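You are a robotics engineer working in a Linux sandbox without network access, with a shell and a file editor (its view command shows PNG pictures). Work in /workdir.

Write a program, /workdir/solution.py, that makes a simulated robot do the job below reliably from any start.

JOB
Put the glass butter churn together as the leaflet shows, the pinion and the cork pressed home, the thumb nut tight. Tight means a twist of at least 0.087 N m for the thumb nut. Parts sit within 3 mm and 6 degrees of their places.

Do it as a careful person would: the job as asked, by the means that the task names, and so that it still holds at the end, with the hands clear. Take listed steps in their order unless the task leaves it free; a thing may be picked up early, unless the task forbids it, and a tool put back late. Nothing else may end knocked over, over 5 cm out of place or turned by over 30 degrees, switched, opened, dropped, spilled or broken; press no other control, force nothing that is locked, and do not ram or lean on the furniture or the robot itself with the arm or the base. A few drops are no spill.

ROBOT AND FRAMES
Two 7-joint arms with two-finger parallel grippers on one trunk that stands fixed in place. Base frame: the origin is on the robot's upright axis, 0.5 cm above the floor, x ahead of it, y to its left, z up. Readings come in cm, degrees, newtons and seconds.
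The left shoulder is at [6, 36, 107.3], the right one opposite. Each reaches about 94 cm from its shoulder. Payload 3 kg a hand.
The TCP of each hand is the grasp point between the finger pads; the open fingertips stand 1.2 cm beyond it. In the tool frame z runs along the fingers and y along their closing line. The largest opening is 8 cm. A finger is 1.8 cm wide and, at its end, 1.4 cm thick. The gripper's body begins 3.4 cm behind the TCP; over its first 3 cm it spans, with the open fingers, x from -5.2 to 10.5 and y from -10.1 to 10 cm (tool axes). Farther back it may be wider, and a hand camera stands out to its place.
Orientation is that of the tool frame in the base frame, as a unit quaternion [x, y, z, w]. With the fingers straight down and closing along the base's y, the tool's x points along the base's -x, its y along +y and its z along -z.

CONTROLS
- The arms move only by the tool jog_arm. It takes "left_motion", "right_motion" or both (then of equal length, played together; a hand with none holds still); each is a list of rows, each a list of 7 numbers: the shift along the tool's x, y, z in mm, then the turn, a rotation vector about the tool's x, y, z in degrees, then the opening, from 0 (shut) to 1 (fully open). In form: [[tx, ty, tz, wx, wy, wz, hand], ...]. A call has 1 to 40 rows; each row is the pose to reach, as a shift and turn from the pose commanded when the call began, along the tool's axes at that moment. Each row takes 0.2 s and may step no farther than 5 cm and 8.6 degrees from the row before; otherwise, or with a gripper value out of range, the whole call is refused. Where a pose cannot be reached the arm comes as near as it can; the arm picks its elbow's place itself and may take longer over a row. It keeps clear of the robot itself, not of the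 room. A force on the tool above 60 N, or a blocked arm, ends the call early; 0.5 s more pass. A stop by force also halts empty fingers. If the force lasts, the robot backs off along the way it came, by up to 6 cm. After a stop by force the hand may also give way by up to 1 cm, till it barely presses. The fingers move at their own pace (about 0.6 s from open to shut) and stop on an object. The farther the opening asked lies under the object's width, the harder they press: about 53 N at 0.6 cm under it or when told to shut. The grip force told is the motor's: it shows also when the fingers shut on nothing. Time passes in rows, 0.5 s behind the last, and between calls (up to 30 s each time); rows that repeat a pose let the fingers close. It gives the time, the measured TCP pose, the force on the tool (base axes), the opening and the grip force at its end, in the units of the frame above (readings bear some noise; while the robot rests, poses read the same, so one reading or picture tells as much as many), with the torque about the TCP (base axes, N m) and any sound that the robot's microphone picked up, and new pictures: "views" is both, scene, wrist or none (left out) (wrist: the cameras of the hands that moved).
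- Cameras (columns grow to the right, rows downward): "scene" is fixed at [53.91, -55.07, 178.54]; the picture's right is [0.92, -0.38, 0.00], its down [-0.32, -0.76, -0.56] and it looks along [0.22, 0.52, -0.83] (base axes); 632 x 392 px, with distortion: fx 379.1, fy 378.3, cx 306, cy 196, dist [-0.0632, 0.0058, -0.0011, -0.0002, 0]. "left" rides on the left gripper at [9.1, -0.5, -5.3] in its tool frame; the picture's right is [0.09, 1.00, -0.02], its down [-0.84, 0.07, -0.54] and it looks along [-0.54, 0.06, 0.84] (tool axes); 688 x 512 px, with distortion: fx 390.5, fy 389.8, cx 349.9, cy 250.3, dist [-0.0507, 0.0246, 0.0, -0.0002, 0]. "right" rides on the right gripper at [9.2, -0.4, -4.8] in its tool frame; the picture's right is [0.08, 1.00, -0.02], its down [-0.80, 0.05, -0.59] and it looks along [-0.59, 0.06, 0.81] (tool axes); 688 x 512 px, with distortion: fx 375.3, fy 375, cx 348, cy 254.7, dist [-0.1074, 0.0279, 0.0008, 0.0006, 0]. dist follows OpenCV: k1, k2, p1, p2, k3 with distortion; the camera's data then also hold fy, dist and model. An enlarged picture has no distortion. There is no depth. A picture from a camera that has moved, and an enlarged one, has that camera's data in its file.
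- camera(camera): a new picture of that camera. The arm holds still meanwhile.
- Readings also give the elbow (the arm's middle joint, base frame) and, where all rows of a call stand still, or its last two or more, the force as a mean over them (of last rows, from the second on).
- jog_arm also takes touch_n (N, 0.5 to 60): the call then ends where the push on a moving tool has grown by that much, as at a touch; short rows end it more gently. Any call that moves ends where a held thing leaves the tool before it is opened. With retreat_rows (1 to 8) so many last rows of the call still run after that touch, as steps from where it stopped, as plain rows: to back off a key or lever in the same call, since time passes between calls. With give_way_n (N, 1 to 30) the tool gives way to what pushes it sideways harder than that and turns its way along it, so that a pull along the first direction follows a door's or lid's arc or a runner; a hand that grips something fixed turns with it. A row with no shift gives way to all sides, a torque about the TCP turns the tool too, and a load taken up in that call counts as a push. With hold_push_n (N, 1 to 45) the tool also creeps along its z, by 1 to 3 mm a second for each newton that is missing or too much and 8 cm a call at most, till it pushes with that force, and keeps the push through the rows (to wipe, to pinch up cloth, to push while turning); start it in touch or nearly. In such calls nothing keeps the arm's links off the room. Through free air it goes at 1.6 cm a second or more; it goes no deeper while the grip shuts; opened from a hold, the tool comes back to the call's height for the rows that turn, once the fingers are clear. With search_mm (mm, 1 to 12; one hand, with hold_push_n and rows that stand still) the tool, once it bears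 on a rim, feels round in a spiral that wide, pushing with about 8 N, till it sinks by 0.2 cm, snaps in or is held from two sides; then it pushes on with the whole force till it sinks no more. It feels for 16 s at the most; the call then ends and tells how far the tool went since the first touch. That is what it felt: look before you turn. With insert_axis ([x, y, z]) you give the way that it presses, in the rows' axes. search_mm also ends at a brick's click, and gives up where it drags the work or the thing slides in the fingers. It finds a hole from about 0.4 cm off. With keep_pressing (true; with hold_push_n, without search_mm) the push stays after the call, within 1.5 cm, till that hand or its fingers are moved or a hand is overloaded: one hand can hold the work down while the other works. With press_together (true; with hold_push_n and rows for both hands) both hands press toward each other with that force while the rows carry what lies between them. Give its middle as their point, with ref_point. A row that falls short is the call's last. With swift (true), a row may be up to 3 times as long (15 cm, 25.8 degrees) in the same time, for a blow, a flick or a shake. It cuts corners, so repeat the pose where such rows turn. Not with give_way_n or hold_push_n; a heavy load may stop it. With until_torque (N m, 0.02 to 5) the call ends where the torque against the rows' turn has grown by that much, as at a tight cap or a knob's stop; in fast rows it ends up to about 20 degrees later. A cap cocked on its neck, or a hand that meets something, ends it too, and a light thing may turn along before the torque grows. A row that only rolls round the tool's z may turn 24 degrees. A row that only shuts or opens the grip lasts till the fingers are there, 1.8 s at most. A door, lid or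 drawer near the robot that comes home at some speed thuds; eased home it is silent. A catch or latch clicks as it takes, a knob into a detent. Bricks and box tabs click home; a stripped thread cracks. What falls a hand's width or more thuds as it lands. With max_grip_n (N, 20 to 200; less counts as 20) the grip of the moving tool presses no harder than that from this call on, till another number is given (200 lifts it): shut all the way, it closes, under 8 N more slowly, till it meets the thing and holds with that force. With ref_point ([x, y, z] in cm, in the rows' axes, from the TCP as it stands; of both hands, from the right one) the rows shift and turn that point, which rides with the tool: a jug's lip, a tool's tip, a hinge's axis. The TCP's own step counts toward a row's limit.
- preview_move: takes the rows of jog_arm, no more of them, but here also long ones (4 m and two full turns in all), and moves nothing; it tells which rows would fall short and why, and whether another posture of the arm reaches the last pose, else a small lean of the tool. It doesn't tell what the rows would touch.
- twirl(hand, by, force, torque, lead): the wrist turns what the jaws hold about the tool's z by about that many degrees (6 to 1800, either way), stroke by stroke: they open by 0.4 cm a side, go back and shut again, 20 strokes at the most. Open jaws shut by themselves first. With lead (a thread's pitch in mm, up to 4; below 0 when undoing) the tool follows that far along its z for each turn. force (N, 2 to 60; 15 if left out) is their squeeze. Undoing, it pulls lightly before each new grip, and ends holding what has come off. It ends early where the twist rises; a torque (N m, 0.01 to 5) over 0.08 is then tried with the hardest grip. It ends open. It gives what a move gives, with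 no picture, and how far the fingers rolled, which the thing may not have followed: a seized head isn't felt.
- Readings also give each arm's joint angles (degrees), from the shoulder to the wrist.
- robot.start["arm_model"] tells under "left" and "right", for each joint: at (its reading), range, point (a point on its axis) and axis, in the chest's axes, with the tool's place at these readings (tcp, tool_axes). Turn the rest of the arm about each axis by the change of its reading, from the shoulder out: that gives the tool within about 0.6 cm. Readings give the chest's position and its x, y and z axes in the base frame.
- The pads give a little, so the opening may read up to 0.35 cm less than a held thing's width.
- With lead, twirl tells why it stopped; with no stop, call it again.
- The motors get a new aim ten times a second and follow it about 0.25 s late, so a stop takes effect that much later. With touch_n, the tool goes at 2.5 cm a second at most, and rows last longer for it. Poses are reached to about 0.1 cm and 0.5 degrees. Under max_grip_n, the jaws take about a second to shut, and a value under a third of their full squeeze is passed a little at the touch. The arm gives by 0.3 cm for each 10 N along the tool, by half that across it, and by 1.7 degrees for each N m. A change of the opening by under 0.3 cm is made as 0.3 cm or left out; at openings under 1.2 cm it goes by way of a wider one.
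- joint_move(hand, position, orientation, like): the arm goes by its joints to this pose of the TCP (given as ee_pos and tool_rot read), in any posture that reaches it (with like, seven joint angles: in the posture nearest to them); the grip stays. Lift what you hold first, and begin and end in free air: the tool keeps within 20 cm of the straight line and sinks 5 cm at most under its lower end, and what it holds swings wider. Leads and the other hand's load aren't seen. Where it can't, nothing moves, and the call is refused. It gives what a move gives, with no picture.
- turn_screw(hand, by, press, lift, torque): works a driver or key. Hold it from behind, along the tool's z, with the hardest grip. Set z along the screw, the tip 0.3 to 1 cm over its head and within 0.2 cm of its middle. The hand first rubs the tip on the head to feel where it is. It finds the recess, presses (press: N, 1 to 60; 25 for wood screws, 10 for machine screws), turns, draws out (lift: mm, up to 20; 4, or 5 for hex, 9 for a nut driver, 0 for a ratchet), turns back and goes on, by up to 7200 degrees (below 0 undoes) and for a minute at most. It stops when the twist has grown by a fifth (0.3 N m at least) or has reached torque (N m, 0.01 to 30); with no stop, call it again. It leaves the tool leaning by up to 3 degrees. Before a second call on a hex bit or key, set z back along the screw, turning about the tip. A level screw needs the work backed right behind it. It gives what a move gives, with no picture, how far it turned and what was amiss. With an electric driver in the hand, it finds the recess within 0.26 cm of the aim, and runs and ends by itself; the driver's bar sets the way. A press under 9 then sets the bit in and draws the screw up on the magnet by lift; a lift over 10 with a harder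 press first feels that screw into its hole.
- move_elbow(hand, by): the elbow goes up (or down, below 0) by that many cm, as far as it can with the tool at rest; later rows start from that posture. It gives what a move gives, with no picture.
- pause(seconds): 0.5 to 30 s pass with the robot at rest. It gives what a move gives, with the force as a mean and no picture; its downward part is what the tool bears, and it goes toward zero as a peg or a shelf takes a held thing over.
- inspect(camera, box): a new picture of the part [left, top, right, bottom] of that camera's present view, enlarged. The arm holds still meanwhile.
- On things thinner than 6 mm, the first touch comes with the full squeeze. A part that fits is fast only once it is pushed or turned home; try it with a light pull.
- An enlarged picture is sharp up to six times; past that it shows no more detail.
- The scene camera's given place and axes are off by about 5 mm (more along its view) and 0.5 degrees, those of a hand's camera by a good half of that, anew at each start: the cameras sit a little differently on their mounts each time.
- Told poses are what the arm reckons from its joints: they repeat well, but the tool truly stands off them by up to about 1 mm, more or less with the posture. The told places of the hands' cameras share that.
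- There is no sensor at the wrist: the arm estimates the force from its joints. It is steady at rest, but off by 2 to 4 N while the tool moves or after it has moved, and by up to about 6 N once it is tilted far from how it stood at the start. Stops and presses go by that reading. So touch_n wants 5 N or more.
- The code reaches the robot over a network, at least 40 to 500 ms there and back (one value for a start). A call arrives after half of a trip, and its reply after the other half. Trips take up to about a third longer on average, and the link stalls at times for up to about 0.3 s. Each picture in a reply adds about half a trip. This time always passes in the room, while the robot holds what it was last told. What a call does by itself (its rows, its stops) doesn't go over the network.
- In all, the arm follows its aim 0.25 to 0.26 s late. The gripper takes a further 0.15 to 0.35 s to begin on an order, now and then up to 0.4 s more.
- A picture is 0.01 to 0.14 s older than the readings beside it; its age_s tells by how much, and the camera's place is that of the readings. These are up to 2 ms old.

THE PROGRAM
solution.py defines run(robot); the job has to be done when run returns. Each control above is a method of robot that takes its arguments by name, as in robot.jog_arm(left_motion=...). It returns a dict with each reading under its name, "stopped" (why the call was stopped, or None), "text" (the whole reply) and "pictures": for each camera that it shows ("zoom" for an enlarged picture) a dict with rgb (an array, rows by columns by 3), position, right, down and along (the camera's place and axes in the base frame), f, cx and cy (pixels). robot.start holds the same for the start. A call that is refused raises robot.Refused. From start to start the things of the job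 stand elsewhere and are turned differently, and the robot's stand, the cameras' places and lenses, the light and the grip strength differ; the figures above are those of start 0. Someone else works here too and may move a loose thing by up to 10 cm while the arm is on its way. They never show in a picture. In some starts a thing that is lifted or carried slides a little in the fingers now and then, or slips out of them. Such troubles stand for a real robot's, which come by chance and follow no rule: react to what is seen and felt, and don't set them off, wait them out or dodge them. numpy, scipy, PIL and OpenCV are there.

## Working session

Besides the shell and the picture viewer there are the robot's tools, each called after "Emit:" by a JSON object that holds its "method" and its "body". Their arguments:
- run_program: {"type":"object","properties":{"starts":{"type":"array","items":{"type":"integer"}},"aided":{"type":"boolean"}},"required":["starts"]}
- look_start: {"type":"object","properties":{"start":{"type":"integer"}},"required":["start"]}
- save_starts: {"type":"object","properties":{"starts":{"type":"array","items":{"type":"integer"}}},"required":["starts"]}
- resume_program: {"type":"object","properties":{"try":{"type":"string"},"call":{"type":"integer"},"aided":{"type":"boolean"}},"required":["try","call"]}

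Start 0 reads:
time: 0.0
left_ee_pos: [49.83, 18.7, 113.93]
left_tool_rot: [0.0, 1.0, 0.0, 0.0]
left_wrist_force: [0.0, 0.0, 0.0]
left_wrist_torque: [0.0, 0.0, 0.0]
left_finger_gap: 8.0
left_grip_force: 0.1
left_joint angles: [12.2, -15.9, 8.5, 125.5, 2.5, 70.2, 19.5]
left_elbow: [4.99, 35.0, 139.89]
right_ee_pos: [53.2, -29.76, 116.79]
right_tool_rot: [0.0, 1.0, 0.0, 0.0]
right_wrist_force: [0.0, 0.0, 0.0]
right_wrist_torque: [0.0, 0.0, 0.0]
right_finger_gap: 8.0
right_grip_force: 0.0
right_joint angles: [3.0, -15.3, 4.0, 121.0, 1.1, 74.3, 6.6]
right_elbow: [5.62, -35.42, 140.0]
chest position: [-0.01, -0.0, 107.31]
chest axes: [[1.0, 0.0, 0.0], [0.0, 1.0, 0.0], [0.0, 0.0, 1.0]]
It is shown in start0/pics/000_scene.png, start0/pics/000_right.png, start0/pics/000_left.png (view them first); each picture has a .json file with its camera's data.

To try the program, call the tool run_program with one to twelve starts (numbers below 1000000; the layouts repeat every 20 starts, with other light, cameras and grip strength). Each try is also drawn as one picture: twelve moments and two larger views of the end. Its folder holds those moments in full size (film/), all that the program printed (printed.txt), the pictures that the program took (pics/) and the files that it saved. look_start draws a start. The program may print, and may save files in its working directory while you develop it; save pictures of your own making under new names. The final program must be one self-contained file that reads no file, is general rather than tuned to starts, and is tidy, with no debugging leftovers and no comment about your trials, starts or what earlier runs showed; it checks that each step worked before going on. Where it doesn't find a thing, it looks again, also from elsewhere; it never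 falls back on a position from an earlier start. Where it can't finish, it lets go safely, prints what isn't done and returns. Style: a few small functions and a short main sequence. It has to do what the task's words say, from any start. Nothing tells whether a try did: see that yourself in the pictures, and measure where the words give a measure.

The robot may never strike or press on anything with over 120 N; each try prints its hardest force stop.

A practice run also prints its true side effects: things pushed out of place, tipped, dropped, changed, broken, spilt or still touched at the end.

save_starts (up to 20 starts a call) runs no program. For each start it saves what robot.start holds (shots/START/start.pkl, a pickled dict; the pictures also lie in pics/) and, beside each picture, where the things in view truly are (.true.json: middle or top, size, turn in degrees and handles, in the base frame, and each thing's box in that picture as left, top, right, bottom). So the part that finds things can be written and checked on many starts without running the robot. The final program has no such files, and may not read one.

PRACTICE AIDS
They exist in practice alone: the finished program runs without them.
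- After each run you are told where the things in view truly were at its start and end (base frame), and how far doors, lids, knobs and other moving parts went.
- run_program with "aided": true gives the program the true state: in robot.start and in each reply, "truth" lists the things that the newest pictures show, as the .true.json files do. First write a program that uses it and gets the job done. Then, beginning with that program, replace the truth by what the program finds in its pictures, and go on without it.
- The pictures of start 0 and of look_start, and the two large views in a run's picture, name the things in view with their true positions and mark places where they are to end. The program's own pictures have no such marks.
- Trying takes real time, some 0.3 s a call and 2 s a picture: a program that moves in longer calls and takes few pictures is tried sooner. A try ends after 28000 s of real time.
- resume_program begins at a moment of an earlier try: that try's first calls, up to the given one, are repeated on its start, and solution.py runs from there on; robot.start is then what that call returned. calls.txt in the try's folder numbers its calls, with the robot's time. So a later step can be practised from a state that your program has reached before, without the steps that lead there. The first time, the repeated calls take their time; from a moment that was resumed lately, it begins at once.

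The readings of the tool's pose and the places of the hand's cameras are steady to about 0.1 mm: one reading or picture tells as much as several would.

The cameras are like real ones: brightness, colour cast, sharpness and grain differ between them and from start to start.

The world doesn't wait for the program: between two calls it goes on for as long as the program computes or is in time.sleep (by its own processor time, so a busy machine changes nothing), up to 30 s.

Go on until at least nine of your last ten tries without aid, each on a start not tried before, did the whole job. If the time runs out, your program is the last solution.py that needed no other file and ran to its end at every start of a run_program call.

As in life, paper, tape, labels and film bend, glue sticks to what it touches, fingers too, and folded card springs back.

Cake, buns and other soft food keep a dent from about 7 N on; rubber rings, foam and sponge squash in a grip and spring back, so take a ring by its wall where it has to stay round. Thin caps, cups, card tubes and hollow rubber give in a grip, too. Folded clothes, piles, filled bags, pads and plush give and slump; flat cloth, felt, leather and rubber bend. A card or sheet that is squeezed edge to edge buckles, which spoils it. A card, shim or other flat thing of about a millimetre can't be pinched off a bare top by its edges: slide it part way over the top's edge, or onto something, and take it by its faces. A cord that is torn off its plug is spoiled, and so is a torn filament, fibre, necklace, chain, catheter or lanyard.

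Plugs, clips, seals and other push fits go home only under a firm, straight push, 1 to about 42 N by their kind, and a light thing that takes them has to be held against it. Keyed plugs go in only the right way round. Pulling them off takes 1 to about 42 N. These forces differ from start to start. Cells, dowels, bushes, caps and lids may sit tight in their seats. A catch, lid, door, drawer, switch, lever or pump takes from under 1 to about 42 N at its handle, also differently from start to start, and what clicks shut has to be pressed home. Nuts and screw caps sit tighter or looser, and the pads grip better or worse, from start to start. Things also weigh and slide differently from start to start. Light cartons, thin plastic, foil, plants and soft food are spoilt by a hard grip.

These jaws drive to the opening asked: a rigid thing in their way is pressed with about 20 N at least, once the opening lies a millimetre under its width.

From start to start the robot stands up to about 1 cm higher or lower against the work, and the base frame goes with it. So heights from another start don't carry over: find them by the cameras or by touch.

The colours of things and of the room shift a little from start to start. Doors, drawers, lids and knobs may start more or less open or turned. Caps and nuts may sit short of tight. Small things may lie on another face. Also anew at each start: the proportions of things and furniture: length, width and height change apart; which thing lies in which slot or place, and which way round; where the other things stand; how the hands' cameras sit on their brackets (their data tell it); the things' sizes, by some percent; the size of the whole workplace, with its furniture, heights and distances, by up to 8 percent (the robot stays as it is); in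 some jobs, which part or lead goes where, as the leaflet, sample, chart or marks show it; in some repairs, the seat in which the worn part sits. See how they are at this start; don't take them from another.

```bash
cd /workdir; ls -laR . | head -50; cat start0/pics/*.json; nproc; free -g; python3 -c "import cv2, scipy, numpy; print(cv2.__version__, scipy.__version__, numpy.__version__)"; pip list 2>/dev/null
```

```text
.:
total 16
drwxr-xr-x  4 agent agent 4096 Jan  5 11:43 .
drwxr-xr-x 22 root  root  4096 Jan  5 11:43 ..
drwxr-xr-x  2 agent agent 4096 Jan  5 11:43 pics
drwxr-xr-x  3 agent agent 4096 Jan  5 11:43 start0

./pics:
total 8
drwxr-xr-x 2 agent agent 4096 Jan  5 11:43 .
drwxr-xr-x 4 agent agent 4096 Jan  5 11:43 ..

./start0:
total 12
drwxr-xr-x 3 agent agent 4096 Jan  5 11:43 .
drwxr-xr-x 4 agent agent 4096 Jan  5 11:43 ..
drwxr-xr-x 2 agent agent 4096 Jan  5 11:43 pics

./start0/pics:
total 1284
drwxr-xr-x 2 agent agent   4096 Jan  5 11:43 .
drwxr-xr-x 3 agent agent   4096 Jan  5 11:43 ..
-rw-r--r-- 1 agent agent    272 Jan  1  1970 000_left.json
-rw-r--r-- 1 agent agent 422093 Jan  1  1970 000_left.png
-rw-r--r-- 1 agent agent    274 Jan  1  1970 000_right.json
-rw-r--r-- 1 agent agent 443382 Jan  1  1970 000_right.png
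-rw-r--r-- 1 agent agent    275 Jan  1  1970 000_scene.json
-rw-r--r-- 1 agent agent 420414 Jan  1  1970 000_scene.png
{"position": [40.78, 18.02, 119.19], "right": [-0.0924, 0.9956, 0.0161], "down": [0.8391, 0.0692, 0.5394], "along": [0.5359, 0.0634, -0.8419], "f": 390.5, "cx": 349.9, "cy": 250.3, "fy": 389.8, "dist": [-0.0507, 0.0246, 0.0, -0.0002, 0], "model": "radial", "age_s": 0.094}{"position": [44.11, -30.21, 121.5], "right": [-0.0823, 0.9964, 0.0224], "down": [0.8035, 0.0531, 0.5929], "along": [0.5896, 0.0668, -0.8049], "f": 375.3, "cx": 348.0, "cy": 254.7, "fy": 375.0, "dist": [-0.1074, 0.0279, 0.0008, 0.0006, 0], "model": "radial", "age_s": 0.076}{"position": [53.91, -55.07, 178.54], "right": [0.9238, -0.383, 0.0], "down": [-0.3161, -0.7625, -0.5644], "along": [0.2162, 0.5214, -0.8255], "f": 379.1, "cx": 306.0, "cy": 196.0, "fy": 378.3, "dist": [-0.0632, 0.0058, -0.0011, -0.0002, 0], "model": "radial", "age_s": 0.09}2
               total        used        free      shared  buff/cache   available
Mem:               3           0           3           0           0           3
Swap:              0           0           0
4.12.0 1.16.1 2.3.5
```

View /workdir/start0/pics/000_scene.png

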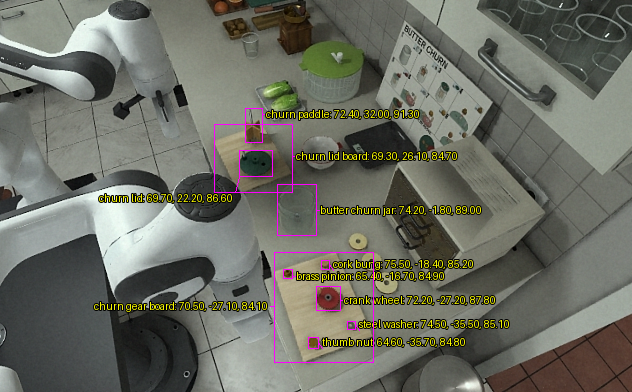

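View /workdir/start0/pics/000_right.png

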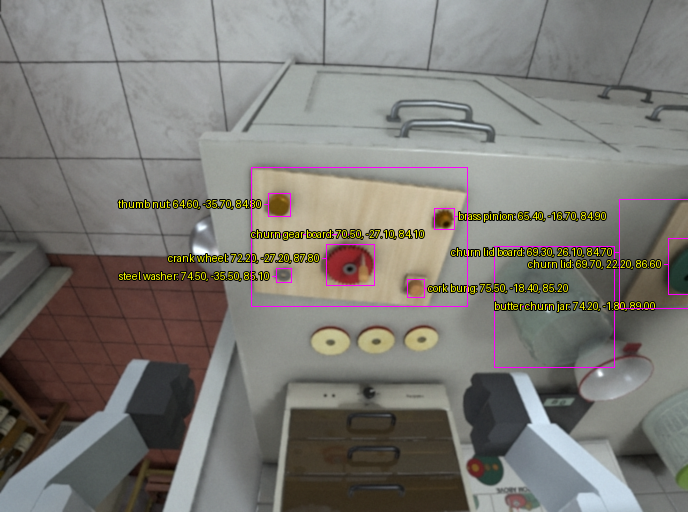

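View /workdir/start0/pics/000_left.png

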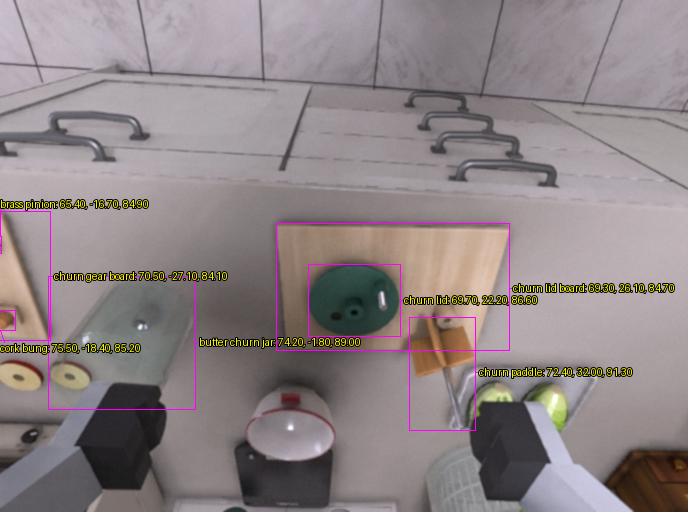

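Emit:
{"method": "save_starts", "body": {"starts": [0,1,2,3,4,5,6,7,8,9,10,11,12,13,14,15,16,17,18,19]}}

```text
shots/0: start.pkl, pics/000_scene.true.json, pics/000_right.true.json, pics/000_left.true.json
shots/1: start.pkl, pics/000_scene.true.json, pics/000_right.true.json, pics/000_left.true.json
shots/2: start.pkl, pics/000_scene.true.json, pics/000_right.true.json, pics/000_left.true.json
shots/3: start.pkl, pics/000_scene.true.json, pics/000_right.true.json, pics/000_left.true.json
shots/4: start.pkl, pics/000_scene.true.json, pics/000_right.true.json, pics/000_left.true.json
shots/5: start.pkl, pics/000_scene.true.json, pics/000_right.true.json, pics/000_left.true.json
shots/6: start.pkl, pics/000_scene.true.json, pics/000_right.true.json, pics/000_left.true.json
shots/7: start.pkl, pics/000_scene.true.json, pics/000_right.true.json, pics/000_left.true.json
shots/8: start.pkl, pics/000_scene.true.json, pics/000_right.true.json, pics/000_left.true.json
shots/9: start.pkl, pics/000_scene.true.json, pics/000_right.true.json, pics/000_left.true.json
shots/10: start.pkl, pics/000_scene.true.json, pics/000_right.true.json, pics/000_left.true.json
shots/11: start.pkl, pics/000_scene.true.json, pics/000_right.true.json, pics/000_left.true.json
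shots/12: start.pkl, pics/000_scene.true.json, pics/000_right.true.json, pics/000_left.true.json
shots/13: start.pkl, pics/000_scene.true.json, pics/000_right.true.json, pics/000_left.true.json
shots/14: start.pkl, pics/000_scene.true.json, pics/000_right.true.json, pics/000_left.true.json
shots/15: start.pkl, pics/000_scene.true.json, pics/000_right.true.json, pics/000_left.true.json
shots/16: start.pkl, pics/000_scene.true.json, pics/000_right.true.json, pics/000_left.true.json
shots/17: start.pkl, pics/000_scene.true.json, pics/000_right.true.json, pics/000_left.true.json
shots/18: start.pkl, pics/000_scene.true.json, pics/000_right.true.json, pics/000_left.true.json
shots/19: start.pkl, pics/000_scene.true.json, pics/000_right.true.json, pics/000_left.true.json
```

```bash
cd /workdir; cat > solution.py <<'EOF'
def run(robot):
    print({k:v for k,v in robot.start.items() if k!='pictures'})
    r=robot.inspect(camera='scene', box=[370,15,500,150])
    print({k:v for k,v in r.items() if k!='pictures'})
    print({k:(v if k!='rgb' else v.shape) for k,v in r['pictures']['zoom'].items()})
    robot.inspect(camera='scene', box=[375,20,450,95])
    robot.inspect(camera='scene', box=[415,60,495,140])
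    robot.inspect(camera='scene', box=[210,100,310,200])
    robot.inspect(camera='scene', box=[265,175,335,245])
    robot.inspect(camera='scene', box=[270,250,380,365])
    robot.inspect(camera='right', box=[250,160,470,310])
    robot.inspect(camera='left', box=[290,240,490,440])
    robot.inspect(camera='left', box=[40,260,210,420])
EOF
```

```text
(no output)
```

Emit:
{"method": "run_program", "body": {"starts": [0], "aided": true}}

```text
start 0: the program ran to its end; ended at 2 s after 9 calls; force stops 0; side effects: none; picture: runs/002_start0/film.png
truly, at the start (base frame, cm): butter churn jar middle [74.2, -1.8, 89.0], turned -174.0 degrees; churn paddle middle [72.4, 32.0, 91.3], turned 119.0 degrees; churn lid middle [69.7, 22.2, 86.6], turned 137.0 degrees; crank wheel middle [72.2, -27.2, 87.8], turned 147.0 degrees; steel washer middle [74.5, -35.5, 85.1], turned -3.0 degrees; cork bung middle [75.5, -18.4, 85.2], turned -125.0 degrees; brass pinion middle [65.4, -16.7, 84.9], turned 60.0 degrees; thumb nut middle [64.6, -35.7, 84.8], turned 95.0 degrees; churn lid board middle [69.3, 26.1, 84.7], turned -86.0 degrees; churn gear board middle [70.5, -27.1, 84.1], turned -93.0 degrees
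truly, at the end (base frame, cm): butter churn jar middle [74.2, -1.8, 89.0], turned -174.0 degrees; churn paddle middle [72.4, 32.0, 91.3], turned 119.0 degrees; churn lid middle [69.7, 22.2, 86.6], turned 137.0 degrees; crank wheel middle [72.2, -27.2, 87.8], turned 147.0 degrees; steel washer middle [74.5, -35.5, 85.1], turned -3.0 degrees; cork bung middle [75.5, -18.4, 85.2], turned -125.0 degrees; brass pinion middle [65.4, -16.7, 84.9], turned 60.0 degrees; thumb nut middle [64.6, -35.7, 84.8], turned 95.0 degrees; churn lid board middle [69.3, 26.1, 84.7], turned -86.0 degrees; churn gear board middle [70.5, -27.1, 84.1], turned -93.0 degrees
-0.0001], [-0.0001, -0.0001, -1.0]]}, 'right': {'at': [3.0, -15.33, 4.04, 121.03, 1.11, 74.28, 6.56], 'range': [[-164.0, 164.0], [-99.0, 99.0], [-164.0, 164.0], [6.0, 174.0], [-164.0, 164.0], [-33.0, 179.0], [-209.0, 119.0]], 'point': [[6.0, -36.0, 0.0], [6.0, -36.0, 0.0], [-2.34, -36.44, 30.48], [5.55, -35.44, 32.65], [44.47, -30.78, 30.18], [44.47, -30.78, 30.18], [53.21, -29.76, 19.48]], 'axis': [[0.0, 0.0, 1.0], [-0.0524, 0.9986, 0.0], [-0.264, -0.0139, 0.9644], [-0.1202, 0.9926, -0.0186], [0.9562, 0.1107, -0.2711], [-0.115, 0.9934, 0.0], [-0.0002, 0.0, -1.0]], 'slides': [False, False, False, False, False, False, False], 'tcp': [53.21, -29.76, 9.48], 'tool_axes': [[-1.0, -0.0007, 0.0002], [-0.0007, 1.0, 0.0], [-0.0002, 0.0, -1.0]]}}}
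{'stopped': None, 'text': '2.77 times; it has an f, cx and cy of its own', '2.77 times; it has an f, cx and cy of its own': '', 'truth': [{'name': 'butter churn jar', 'centre': [74.2, -1.8, 89.0], 'size': [10.5, 10.5, 11.6], 'yaw': -174.0, 'tilt': 0, 'foot_top_z': [83.2, 94.8]}, {'name': 'churn paddle', 'centre': [72.4, 32.0, 91.3], 'size': [6.5, 6.5, 14.4], 'yaw': 119.0, 'tilt': 0, 'foot_top_z': [84.1, 98.5]}, {'name': 'churn lid', 'centre': [69.7, 22.2, 86.6], 'size': [10.3, 10.3, 5.1], 'yaw': 137.0, 'tilt': 0, 'foot_top_z': [84.1, 89.2]}, {'name': 'crank wheel', 'centre': [72.2, -27.2, 87.8], 'size': [5.7, 5.5, 5.7], 'yaw': 147.0, 'tilt': 0, 'foot_top_z': [85.0, 90.7]}, {'name': 'steel washer', 'centre': [74.5, -35.5, 85.1], 'size': [1.9, 1.9, 0.3], 'yaw': -3.0, 'tilt': 0, 'foot_top_z': [85.0, 85.2]}, {'name': 'cork bung', 'centre': [75.5, -18.4, 85.2], 'size': [2.0, 2.0, 2.0], 'yaw': -125.0, 'tilt': 0, 'foot_top_z': [84.3, 86.2]}, {'name': 'brass pinion', 'centre': [65.4, -16.7, 84.9], 'size': [1.8, 1.8, 1.6], 'yaw': 60.0, 'tilt': 0, 'foot_top_z': [84.1, 85.7]}, {'name': 'thumb nut', 'centre': [64.6, -35.7, 84.8], 'size': [2.3, 2.3, 1.5], 'yaw': 95.0, 'tilt': 0, 'foot_top_z': [84.1, 85.6]}, {'name': 'churn lid board', 'centre': [69.3, 26.1, 84.7], 'size': [24.3, 18.0, 3.0], 'yaw': -86.0, 'tilt': 0, 'foot_top_z': [83.2, 86.2]}, {'name': 'churn gear board', 'centre': [70.5, -27.1, 84.1], 'size': [24.3, 18.0, 1.8], 'yaw': -93.0, 'tilt': 0, 'foot_top_z': [83.2, 85.0]}]}
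{'position': array([ 53.91, -55.07, 178.54]), 'right': array([ 0.9238, -0.383 ,  0.    ]), 'down': array([-0.3161, -0.7625, -0.5644]), 'along': array([ 0.2162,  0.5214, -0.8255]), 'f': 1049.3, 'cx': -50.0, 'cy': 517.1, 'age_s': 0.093, 'rgb': (389, 632, 3)}
```

```bash
cd /workdir; ls -R runs/002_start0; cat runs/002_start0/printed.txt | head -c 5000; cat runs/002_start0/calls.txt; cat shots/0/pics/000_scene.true.json; ls shots/0/pics
```

```text
runs/002_start0:
calls.txt
film
film.png
pics
printed.txt
solution.py

runs/002_start0/film:
00_0s.png
01_0s.png
02_0s.png
03_0s.png
04_0s.png
05_0s.png
06_2s.png
07_2s.png
08_2s.png
09_2s.png
10_2s.png
11_2s.png

runs/002_start0/pics:
000_left.json
000_left.png
000_right.json
000_right.png
000_scene.json
000_scene.png
001_zoom.json
001_zoom.png
002_zoom.json
002_zoom.png
003_zoom.json
003_zoom.png
004_zoom.json
004_zoom.png
005_zoom.json
005_zoom.png
006_zoom.json
006_zoom.png
007_zoom.json
007_zoom.png
008_zoom.json
008_zoom.png
009_zoom.json
009_zoom.png
{'stopped': None, 'text': 'time: 0.0\nleft_ee_pos: [49.83, 18.7, 113.93]\nleft_tool_rot: [0.0, 1.0, 0.0, 0.0]\nleft_wrist_force: [0.0, 0.0, 0.0]\nleft_wrist_torque: [0.0, 0.0, 0.0]\nleft_finger_gap: 8.0\nleft_grip_force: 0.1\nleft_joint angles: [12.2, -15.9, 8.5, 125.5, 2.5, 70.2, 19.5]\nleft_elbow: [4.99, 35.0, 139.89]\nright_ee_pos: [53.2, -29.76, 116.79]\nright_tool_rot: [0.0, 1.0, 0.0, 0.0]\nright_wrist_force: [0.0, 0.0, 0.0]\nright_wrist_torque: [0.0, 0.0, 0.0]\nright_finger_gap: 8.0\nright_grip_force: 0.0\nright_joint angles: [3.0, -15.3, 4.0, 121.0, 1.1, 74.3, 6.6]\nright_elbow: [5.62, -35.42, 140.0]\nchest position: [-0.01, -0.0, 107.31]\nchest axes: [[1.0, 0.0, 0.0], [0.0, 1.0, 0.0], [0.0, 0.0, 1.0]]', 'time': 0.0, 'left_ee_pos': [49.83, 18.7, 113.93], 'left_tool_rot':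 [0.0, 1.0, 0.0, 0.0], 'left_wrist_force': [0.0, 0.0, 0.0], 'left_wrist_torque': [0.0, 0.0, 0.0], 'left_finger_gap': 8.0, 'left_grip_force': 0.1, 'left_joint angles': [12.2, -15.9, 8.5, 125.5, 2.5, 70.2, 19.5], 'left_elbow': [4.99, 35.0, 139.89], 'right_ee_pos': [53.2, -29.76, 116.79], 'right_tool_rot': [0.0, 1.0, 0.0, 0.0], 'right_wrist_force': [0.0, 0.0, 0.0], 'right_wrist_torque': [0.0, 0.0, 0.0], 'right_finger_gap': 8.0, 'right_grip_force': 0.0, 'right_joint angles': [3.0, -15.3, 4.0, 121.0, 1.1, 74.3, 6.6], 'right_elbow': [5.62, -35.42, 140.0], 'chest position': [-0.01, -0.0, 107.31], 'chest axes': [[1.0, 0.0, 0.0], [0.0, 1.0, 0.0], [0.0, 0.0, 1.0]], 'truth': [{'name': 'butter churn jar', 'centre': [74.2, -1.8, 89.0], 'size': [10.5, 10.5, 11.6], 'yaw': -174.0, 'tilt': 0, 'foot_top_z': [83.2, 94.8]}, {'name': 'churn paddle', 'centre': [72.4, 32.0, 91.3], 'size': [6.5, 6.5, 14.4], 'yaw': 119.0, 'tilt': 0, 'foot_top_z': [84.1, 98.5]}, {'name': 'churn lid', 'centre': [69.7, 22.2, 86.6], 'size': [10.3, 10.3, 5.1], 'yaw': 137.0, 'tilt': 0, 'foot_top_z': [84.1, 89.2]}, {'name': 'crank wheel', 'centre': [72.2, -27.2, 87.8], 'size': [5.7, 5.5, 5.7], 'yaw': 147.0, 'tilt': 0, 'foot_top_z': [85.0, 90.7]}, {'name': 'steel washer', 'centre': [74.5, -35.5, 85.1], 'size': [1.9, 1.9, 0.3], 'yaw': -3.0, 'tilt': 0, 'foot_top_z': [85.0, 85.2]}, {'name': 'cork bung', 'centre': [75.5, -18.4, 85.2], 'size': [2.0, 2.0, 2.0], 'yaw': -125.0, 'tilt': 0, 'foot_top_z': [84.3, 86.2]}, {'name': 'brass pinion', 'centre': [65.4, -16.7, 84.9], 'size': [1.8, 1.8, 1.6], 'yaw': 60.0, 'tilt': 0, 'foot_top_z': [84.1, 85.7]}, {'name': 'thumb nut', 'centre': [64.6, -35.7, 84.8], 'size': [2.3, 2.3, 1.5], 'yaw': 95.0, 'tilt': 0, 'foot_top_z': [84.1, 85.6]}, {'name': 'churn lid board', 'centre': [69.3, 26.1,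 84.7], 'size': [24.3, 18.0, 3.0], 'yaw': -86.0, 'tilt': 0, 'foot_top_z': [83.2, 86.2]}, {'name': 'churn gear board', 'centre': [70.5, -27.1, 84.1], 'size': [24.3, 18.0, 1.8], 'yaw': -93.0, 'tilt': 0, 'foot_top_z': [83.2, 85.0]}], 'arm_model': {'left': {'at': [12.19, -15.85, 8.48, 125.55, 2.46, 70.16, 19.48], 'range': [[-164.0, 164.0], [-99.0, 99.0], [-164.0, 164.0], [6.0, 174.0], [-164.0, 164.0], [-33.0, 179.0], [-209.0, 119.0]], 'point': [[6.0, 36.0, 0.0], [6.0, 36.0, 0.0], [-2.44, 37.82, 30.4], [4.98, 34.98, 32.63], [41.54, 21.64, 27.35], [41.54, 21.64, 27.35], [49.84, 18.7, 16.65]], 'axis': [[0.0, 0.0, -1.0], [0.2111, 0.9775, 0.0], [0.267, -0.0577, -0.962], [0.3474, 0.9369, 0.0403], [-0.8866, 0.3142, 0.3394], [0.334, 0.9426, -0.0001], [0.0001, 0.0001, 1.0]], 'slides': [False, False, False, False, False, False, False], 'tcp': [49.84, 18.7, 6.65], 'tool_axes': [[-1.0, 0.0005, 0.0001], [0.0005, 1.0, -0.0001], [-0.0001, -0.0001, -1.0]]}, 'right': {'at': [3.0, -15.33, 4.04, 121.03, 1.11, 74.28, 6.56], 'range': [[-164.0, 164.0], [-99.0, 99.0], [-164.0, 164.0], [6.0, 174.0], [-164.0, 164.0], [-33.0, 179.0], [-209.0, 119.0]], 'point': [[6.0, -36.0, 0.0], [6.0, -36.0, 0.0], [-2.34, -36.44, 30.48], [5.55, -35.44, 32.65], [44.47, -30.78, 30.18], [44.47, -30.78, 30.18], [53.21, -29.76, 19.48]], 'axis': [[0.0, 0.0, 1.0], [-0.0524, 0.9986, 0.0], [-0.264, -0.0139, 0.9644], [-0.1202, 0.9926, -0.0186], [0.9562, 0.1107, -0.2711], [-0.115, 0.9934, 0.0], [-0.0002, 0.0, -1.0]], 'slides': [False, False, False, False, False, False, False], 'tcp': [53.21, -29.76, 9.48], 'tool_axes': [[-1.0, -0.0007, 0.0002], [-0.0007, 1.0, 0.0], [-0.0002, 0.0, -1.0]]}}}
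{'stopped': None, 'text': '2.77 times; it has an f, cx and cy of its own', '2.77 times; it has an f, cx and cy of its own': '', 'truth': [{'name': 'butter churn jar', 'centre': [74.2, -1.8, 89.0], 'size': [10.5, 10.5, 11.6], 'yaw': -174.0, 'tilt': 0, 'foot_top_z': [83.2, 94.8]}, {'name': 'churn paddle', 'centre': [72.4, 32.0, 91.3], 'size': [6.5, 6.5, 14.4], 'yaw': 119.0, 'tilt': 0, 'foot_top_z': [84.1, 98.5]}, {'name': 'churn lid', 'centre': [69.7, 22.2, 86.6], 'size': [10.3, 10.3, 5.1], 'yaw': 137.0, 'tilt': 0, 'foot_top_z': [84.1, 89.2]}, {'name': 'crank wheel', 'centre': [72.2, -27.2, 87.8], 'size': [5.7, 5.5, 5.7], 'yaw': 147.0, 'tilt': 0, 'foot_top_z': [85.0, 90.7]}, {'name': 'steel washer', 'centre': [74.5, -35.5, 85.1], 'size': [1.91 0.1 s inspect
2 0.2 s inspect
3 0.4 s inspect
4 0.6 s inspect
5 0.7 s inspect
6 0.9 s inspect
7 1.1 s inspect
8 1.2 s inspect
9 1.4 s inspect
{"time_s": 0.0, "things": [{"name": "butter churn jar", "centre": [74.2, -1.8, 89.0], "size": [10.5, 10.5, 11.6], "yaw": -174.0, "tilt": 0, "foot_top_z": [83.2, 94.8], "box": [277, 184, 316, 235]}, {"name": "churn paddle", "centre": [72.4, 32.0, 91.3], "size": [6.5, 6.5, 14.4], "yaw": 119.0, "tilt": 0, "foot_top_z": [84.1, 98.5], "box": [245, 108, 262, 142]}, {"name": "churn lid", "centre": [69.7, 22.2, 86.6], "size": [10.3, 10.3, 5.1], "yaw": 137.0, "tilt": 0, "foot_top_z": [84.1, 89.2], "box": [239, 150, 272, 176]}, {"name": "crank wheel", "centre": [72.2, -27.2, 87.8], "size": [5.7, 5.5, 5.7], "yaw": 147.0, "tilt": 0, "foot_top_z": [85.0, 90.7], "box": [316, 286, 340, 310]}, {"name": "steel washer", "centre": [74.5, -35.5, 85.1], "size": [1.9, 1.9, 0.3], "yaw": -3.0, "tilt": 0, "foot_top_z": [85.0, 85.2], "box": [347, 321, 355, 329]}, {"name": "cork bung", "centre": [75.5, -18.4, 85.2], "size":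 [2.0, 2.0, 2.0], "yaw": -125.0, "tilt": 0, "foot_top_z": [84.3, 86.2], "box": [321, 260, 329, 269]}, {"name": "brass pinion", "centre": [65.4, -16.7, 84.9], "size": [1.8, 1.8, 1.6], "yaw": 60.0, "tilt": 0, "foot_top_z": [84.1, 85.7], "box": [283, 269, 292, 278]}, {"name": "thumb nut", "centre": [64.6, -35.7, 84.8], "size": [2.3, 2.3, 1.5], "yaw": 95.0, "tilt": 0, "foot_top_z": [84.1, 85.6], "box": [308, 337, 318, 348]}, {"name": "churn lid board", "centre": [69.3, 26.1, 84.7], "size": [24.3, 18.0, 3.0], "yaw": -86.0, "tilt": 0, "foot_top_z": [83.2, 86.2], "box": [214, 124, 292, 192]}, {"name": "churn gear board", "centre": [70.5, -27.1, 84.1], "size": [24.3, 18.0, 1.8], "yaw": -93.0, "tilt": 0, "foot_top_z": [83.2, 85.0], "box": [274, 252, 373, 362]}]}000_left.json
000_left.png
000_left.true.json
000_right.json
000_right.png
000_right.true.json
000_scene.json
000_scene.png
000_scene.true.json
```

View /workdir/runs/002_start0/film.png

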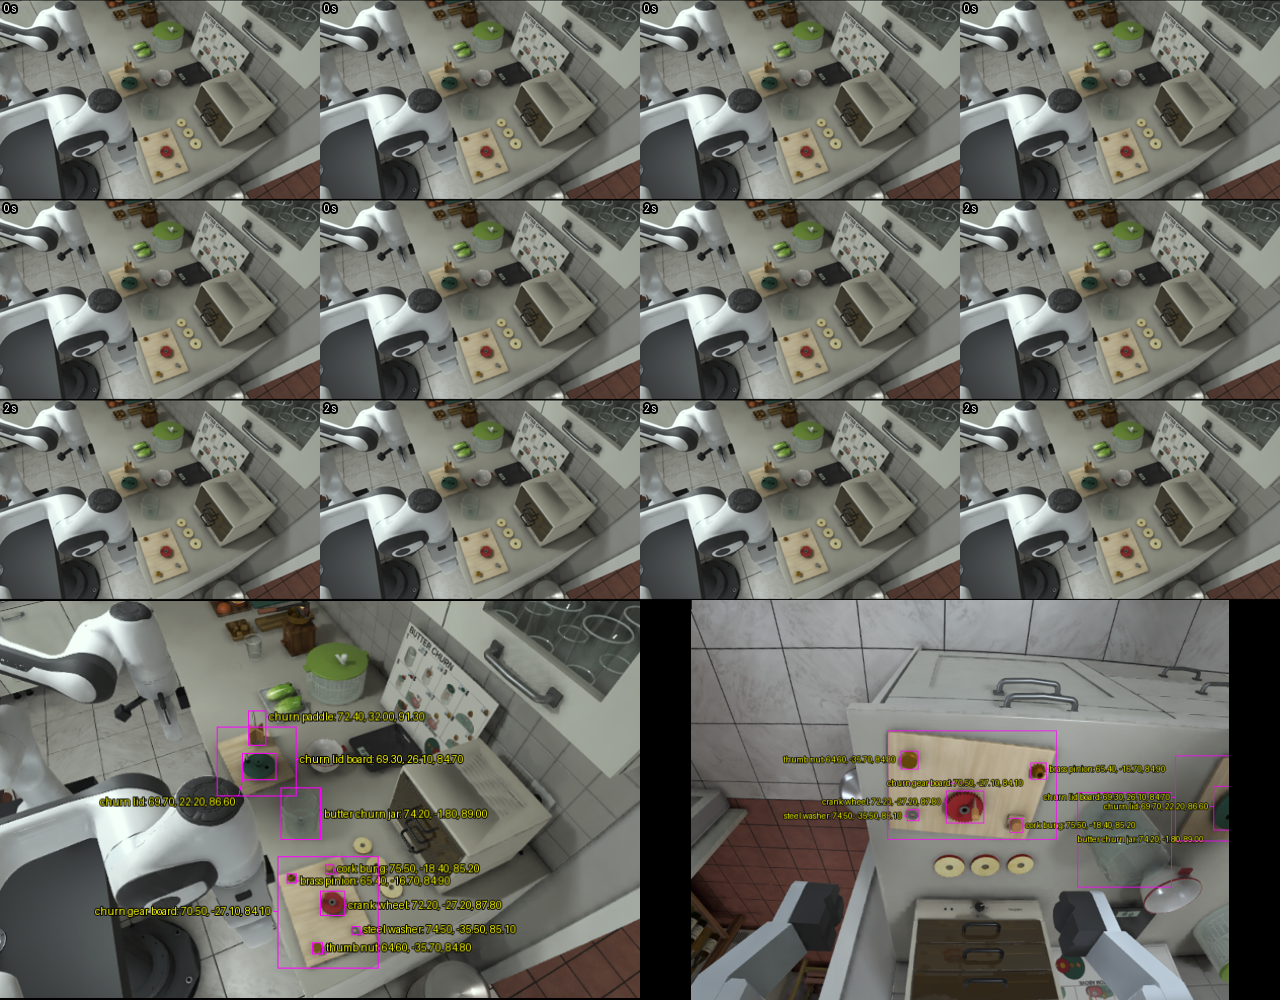

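View /workdir/runs/002_start0/pics/001_zoom.png

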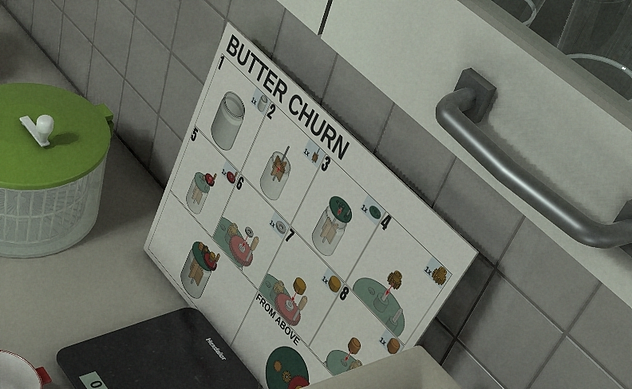

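```bash
cd /workdir; mkdir -p dev; cat > dev/mont.py <<'EOF'
import sys, cv2, numpy as np
def mont(ims, cols, scale=1.0):
    ims=[cv2.resize(i,None,fx=scale,fy=scale,interpolation=cv2.INTER_AREA) if scale!=1 else i for i in ims]
    h=max(i.shape[0] for i in ims); w=max(i.shape[1] for i in ims)
    rows=(len(ims)+cols-1)//cols
    out=np.zeros((rows*h,cols*w,3),np.uint8)
    for k,i in enumerate(ims):
        if i.ndim==2: i=np.dstack([i]*3)
        out[k//cols*h:k//cols*h+i.shape[0],k%cols*w:k%cols*w+i.shape[1]]=i
    return out
if __name__=='__main__':
    cv2.imwrite(sys.argv[1],mont([cv2.imread(f) for f in sys.argv[4:]],int(sys.argv[2]),float(sys.argv[3])))
EOF
python3 dev/mont.py /tmp/a.png 2 1 runs/002_start0/pics/00{2,3}_zoom.png;python3 dev/mont.py /tmp/b.png 2 1 runs/002_start0/pics/00{7,8,9,4}_zoom.png
```

```text
(no output)
```

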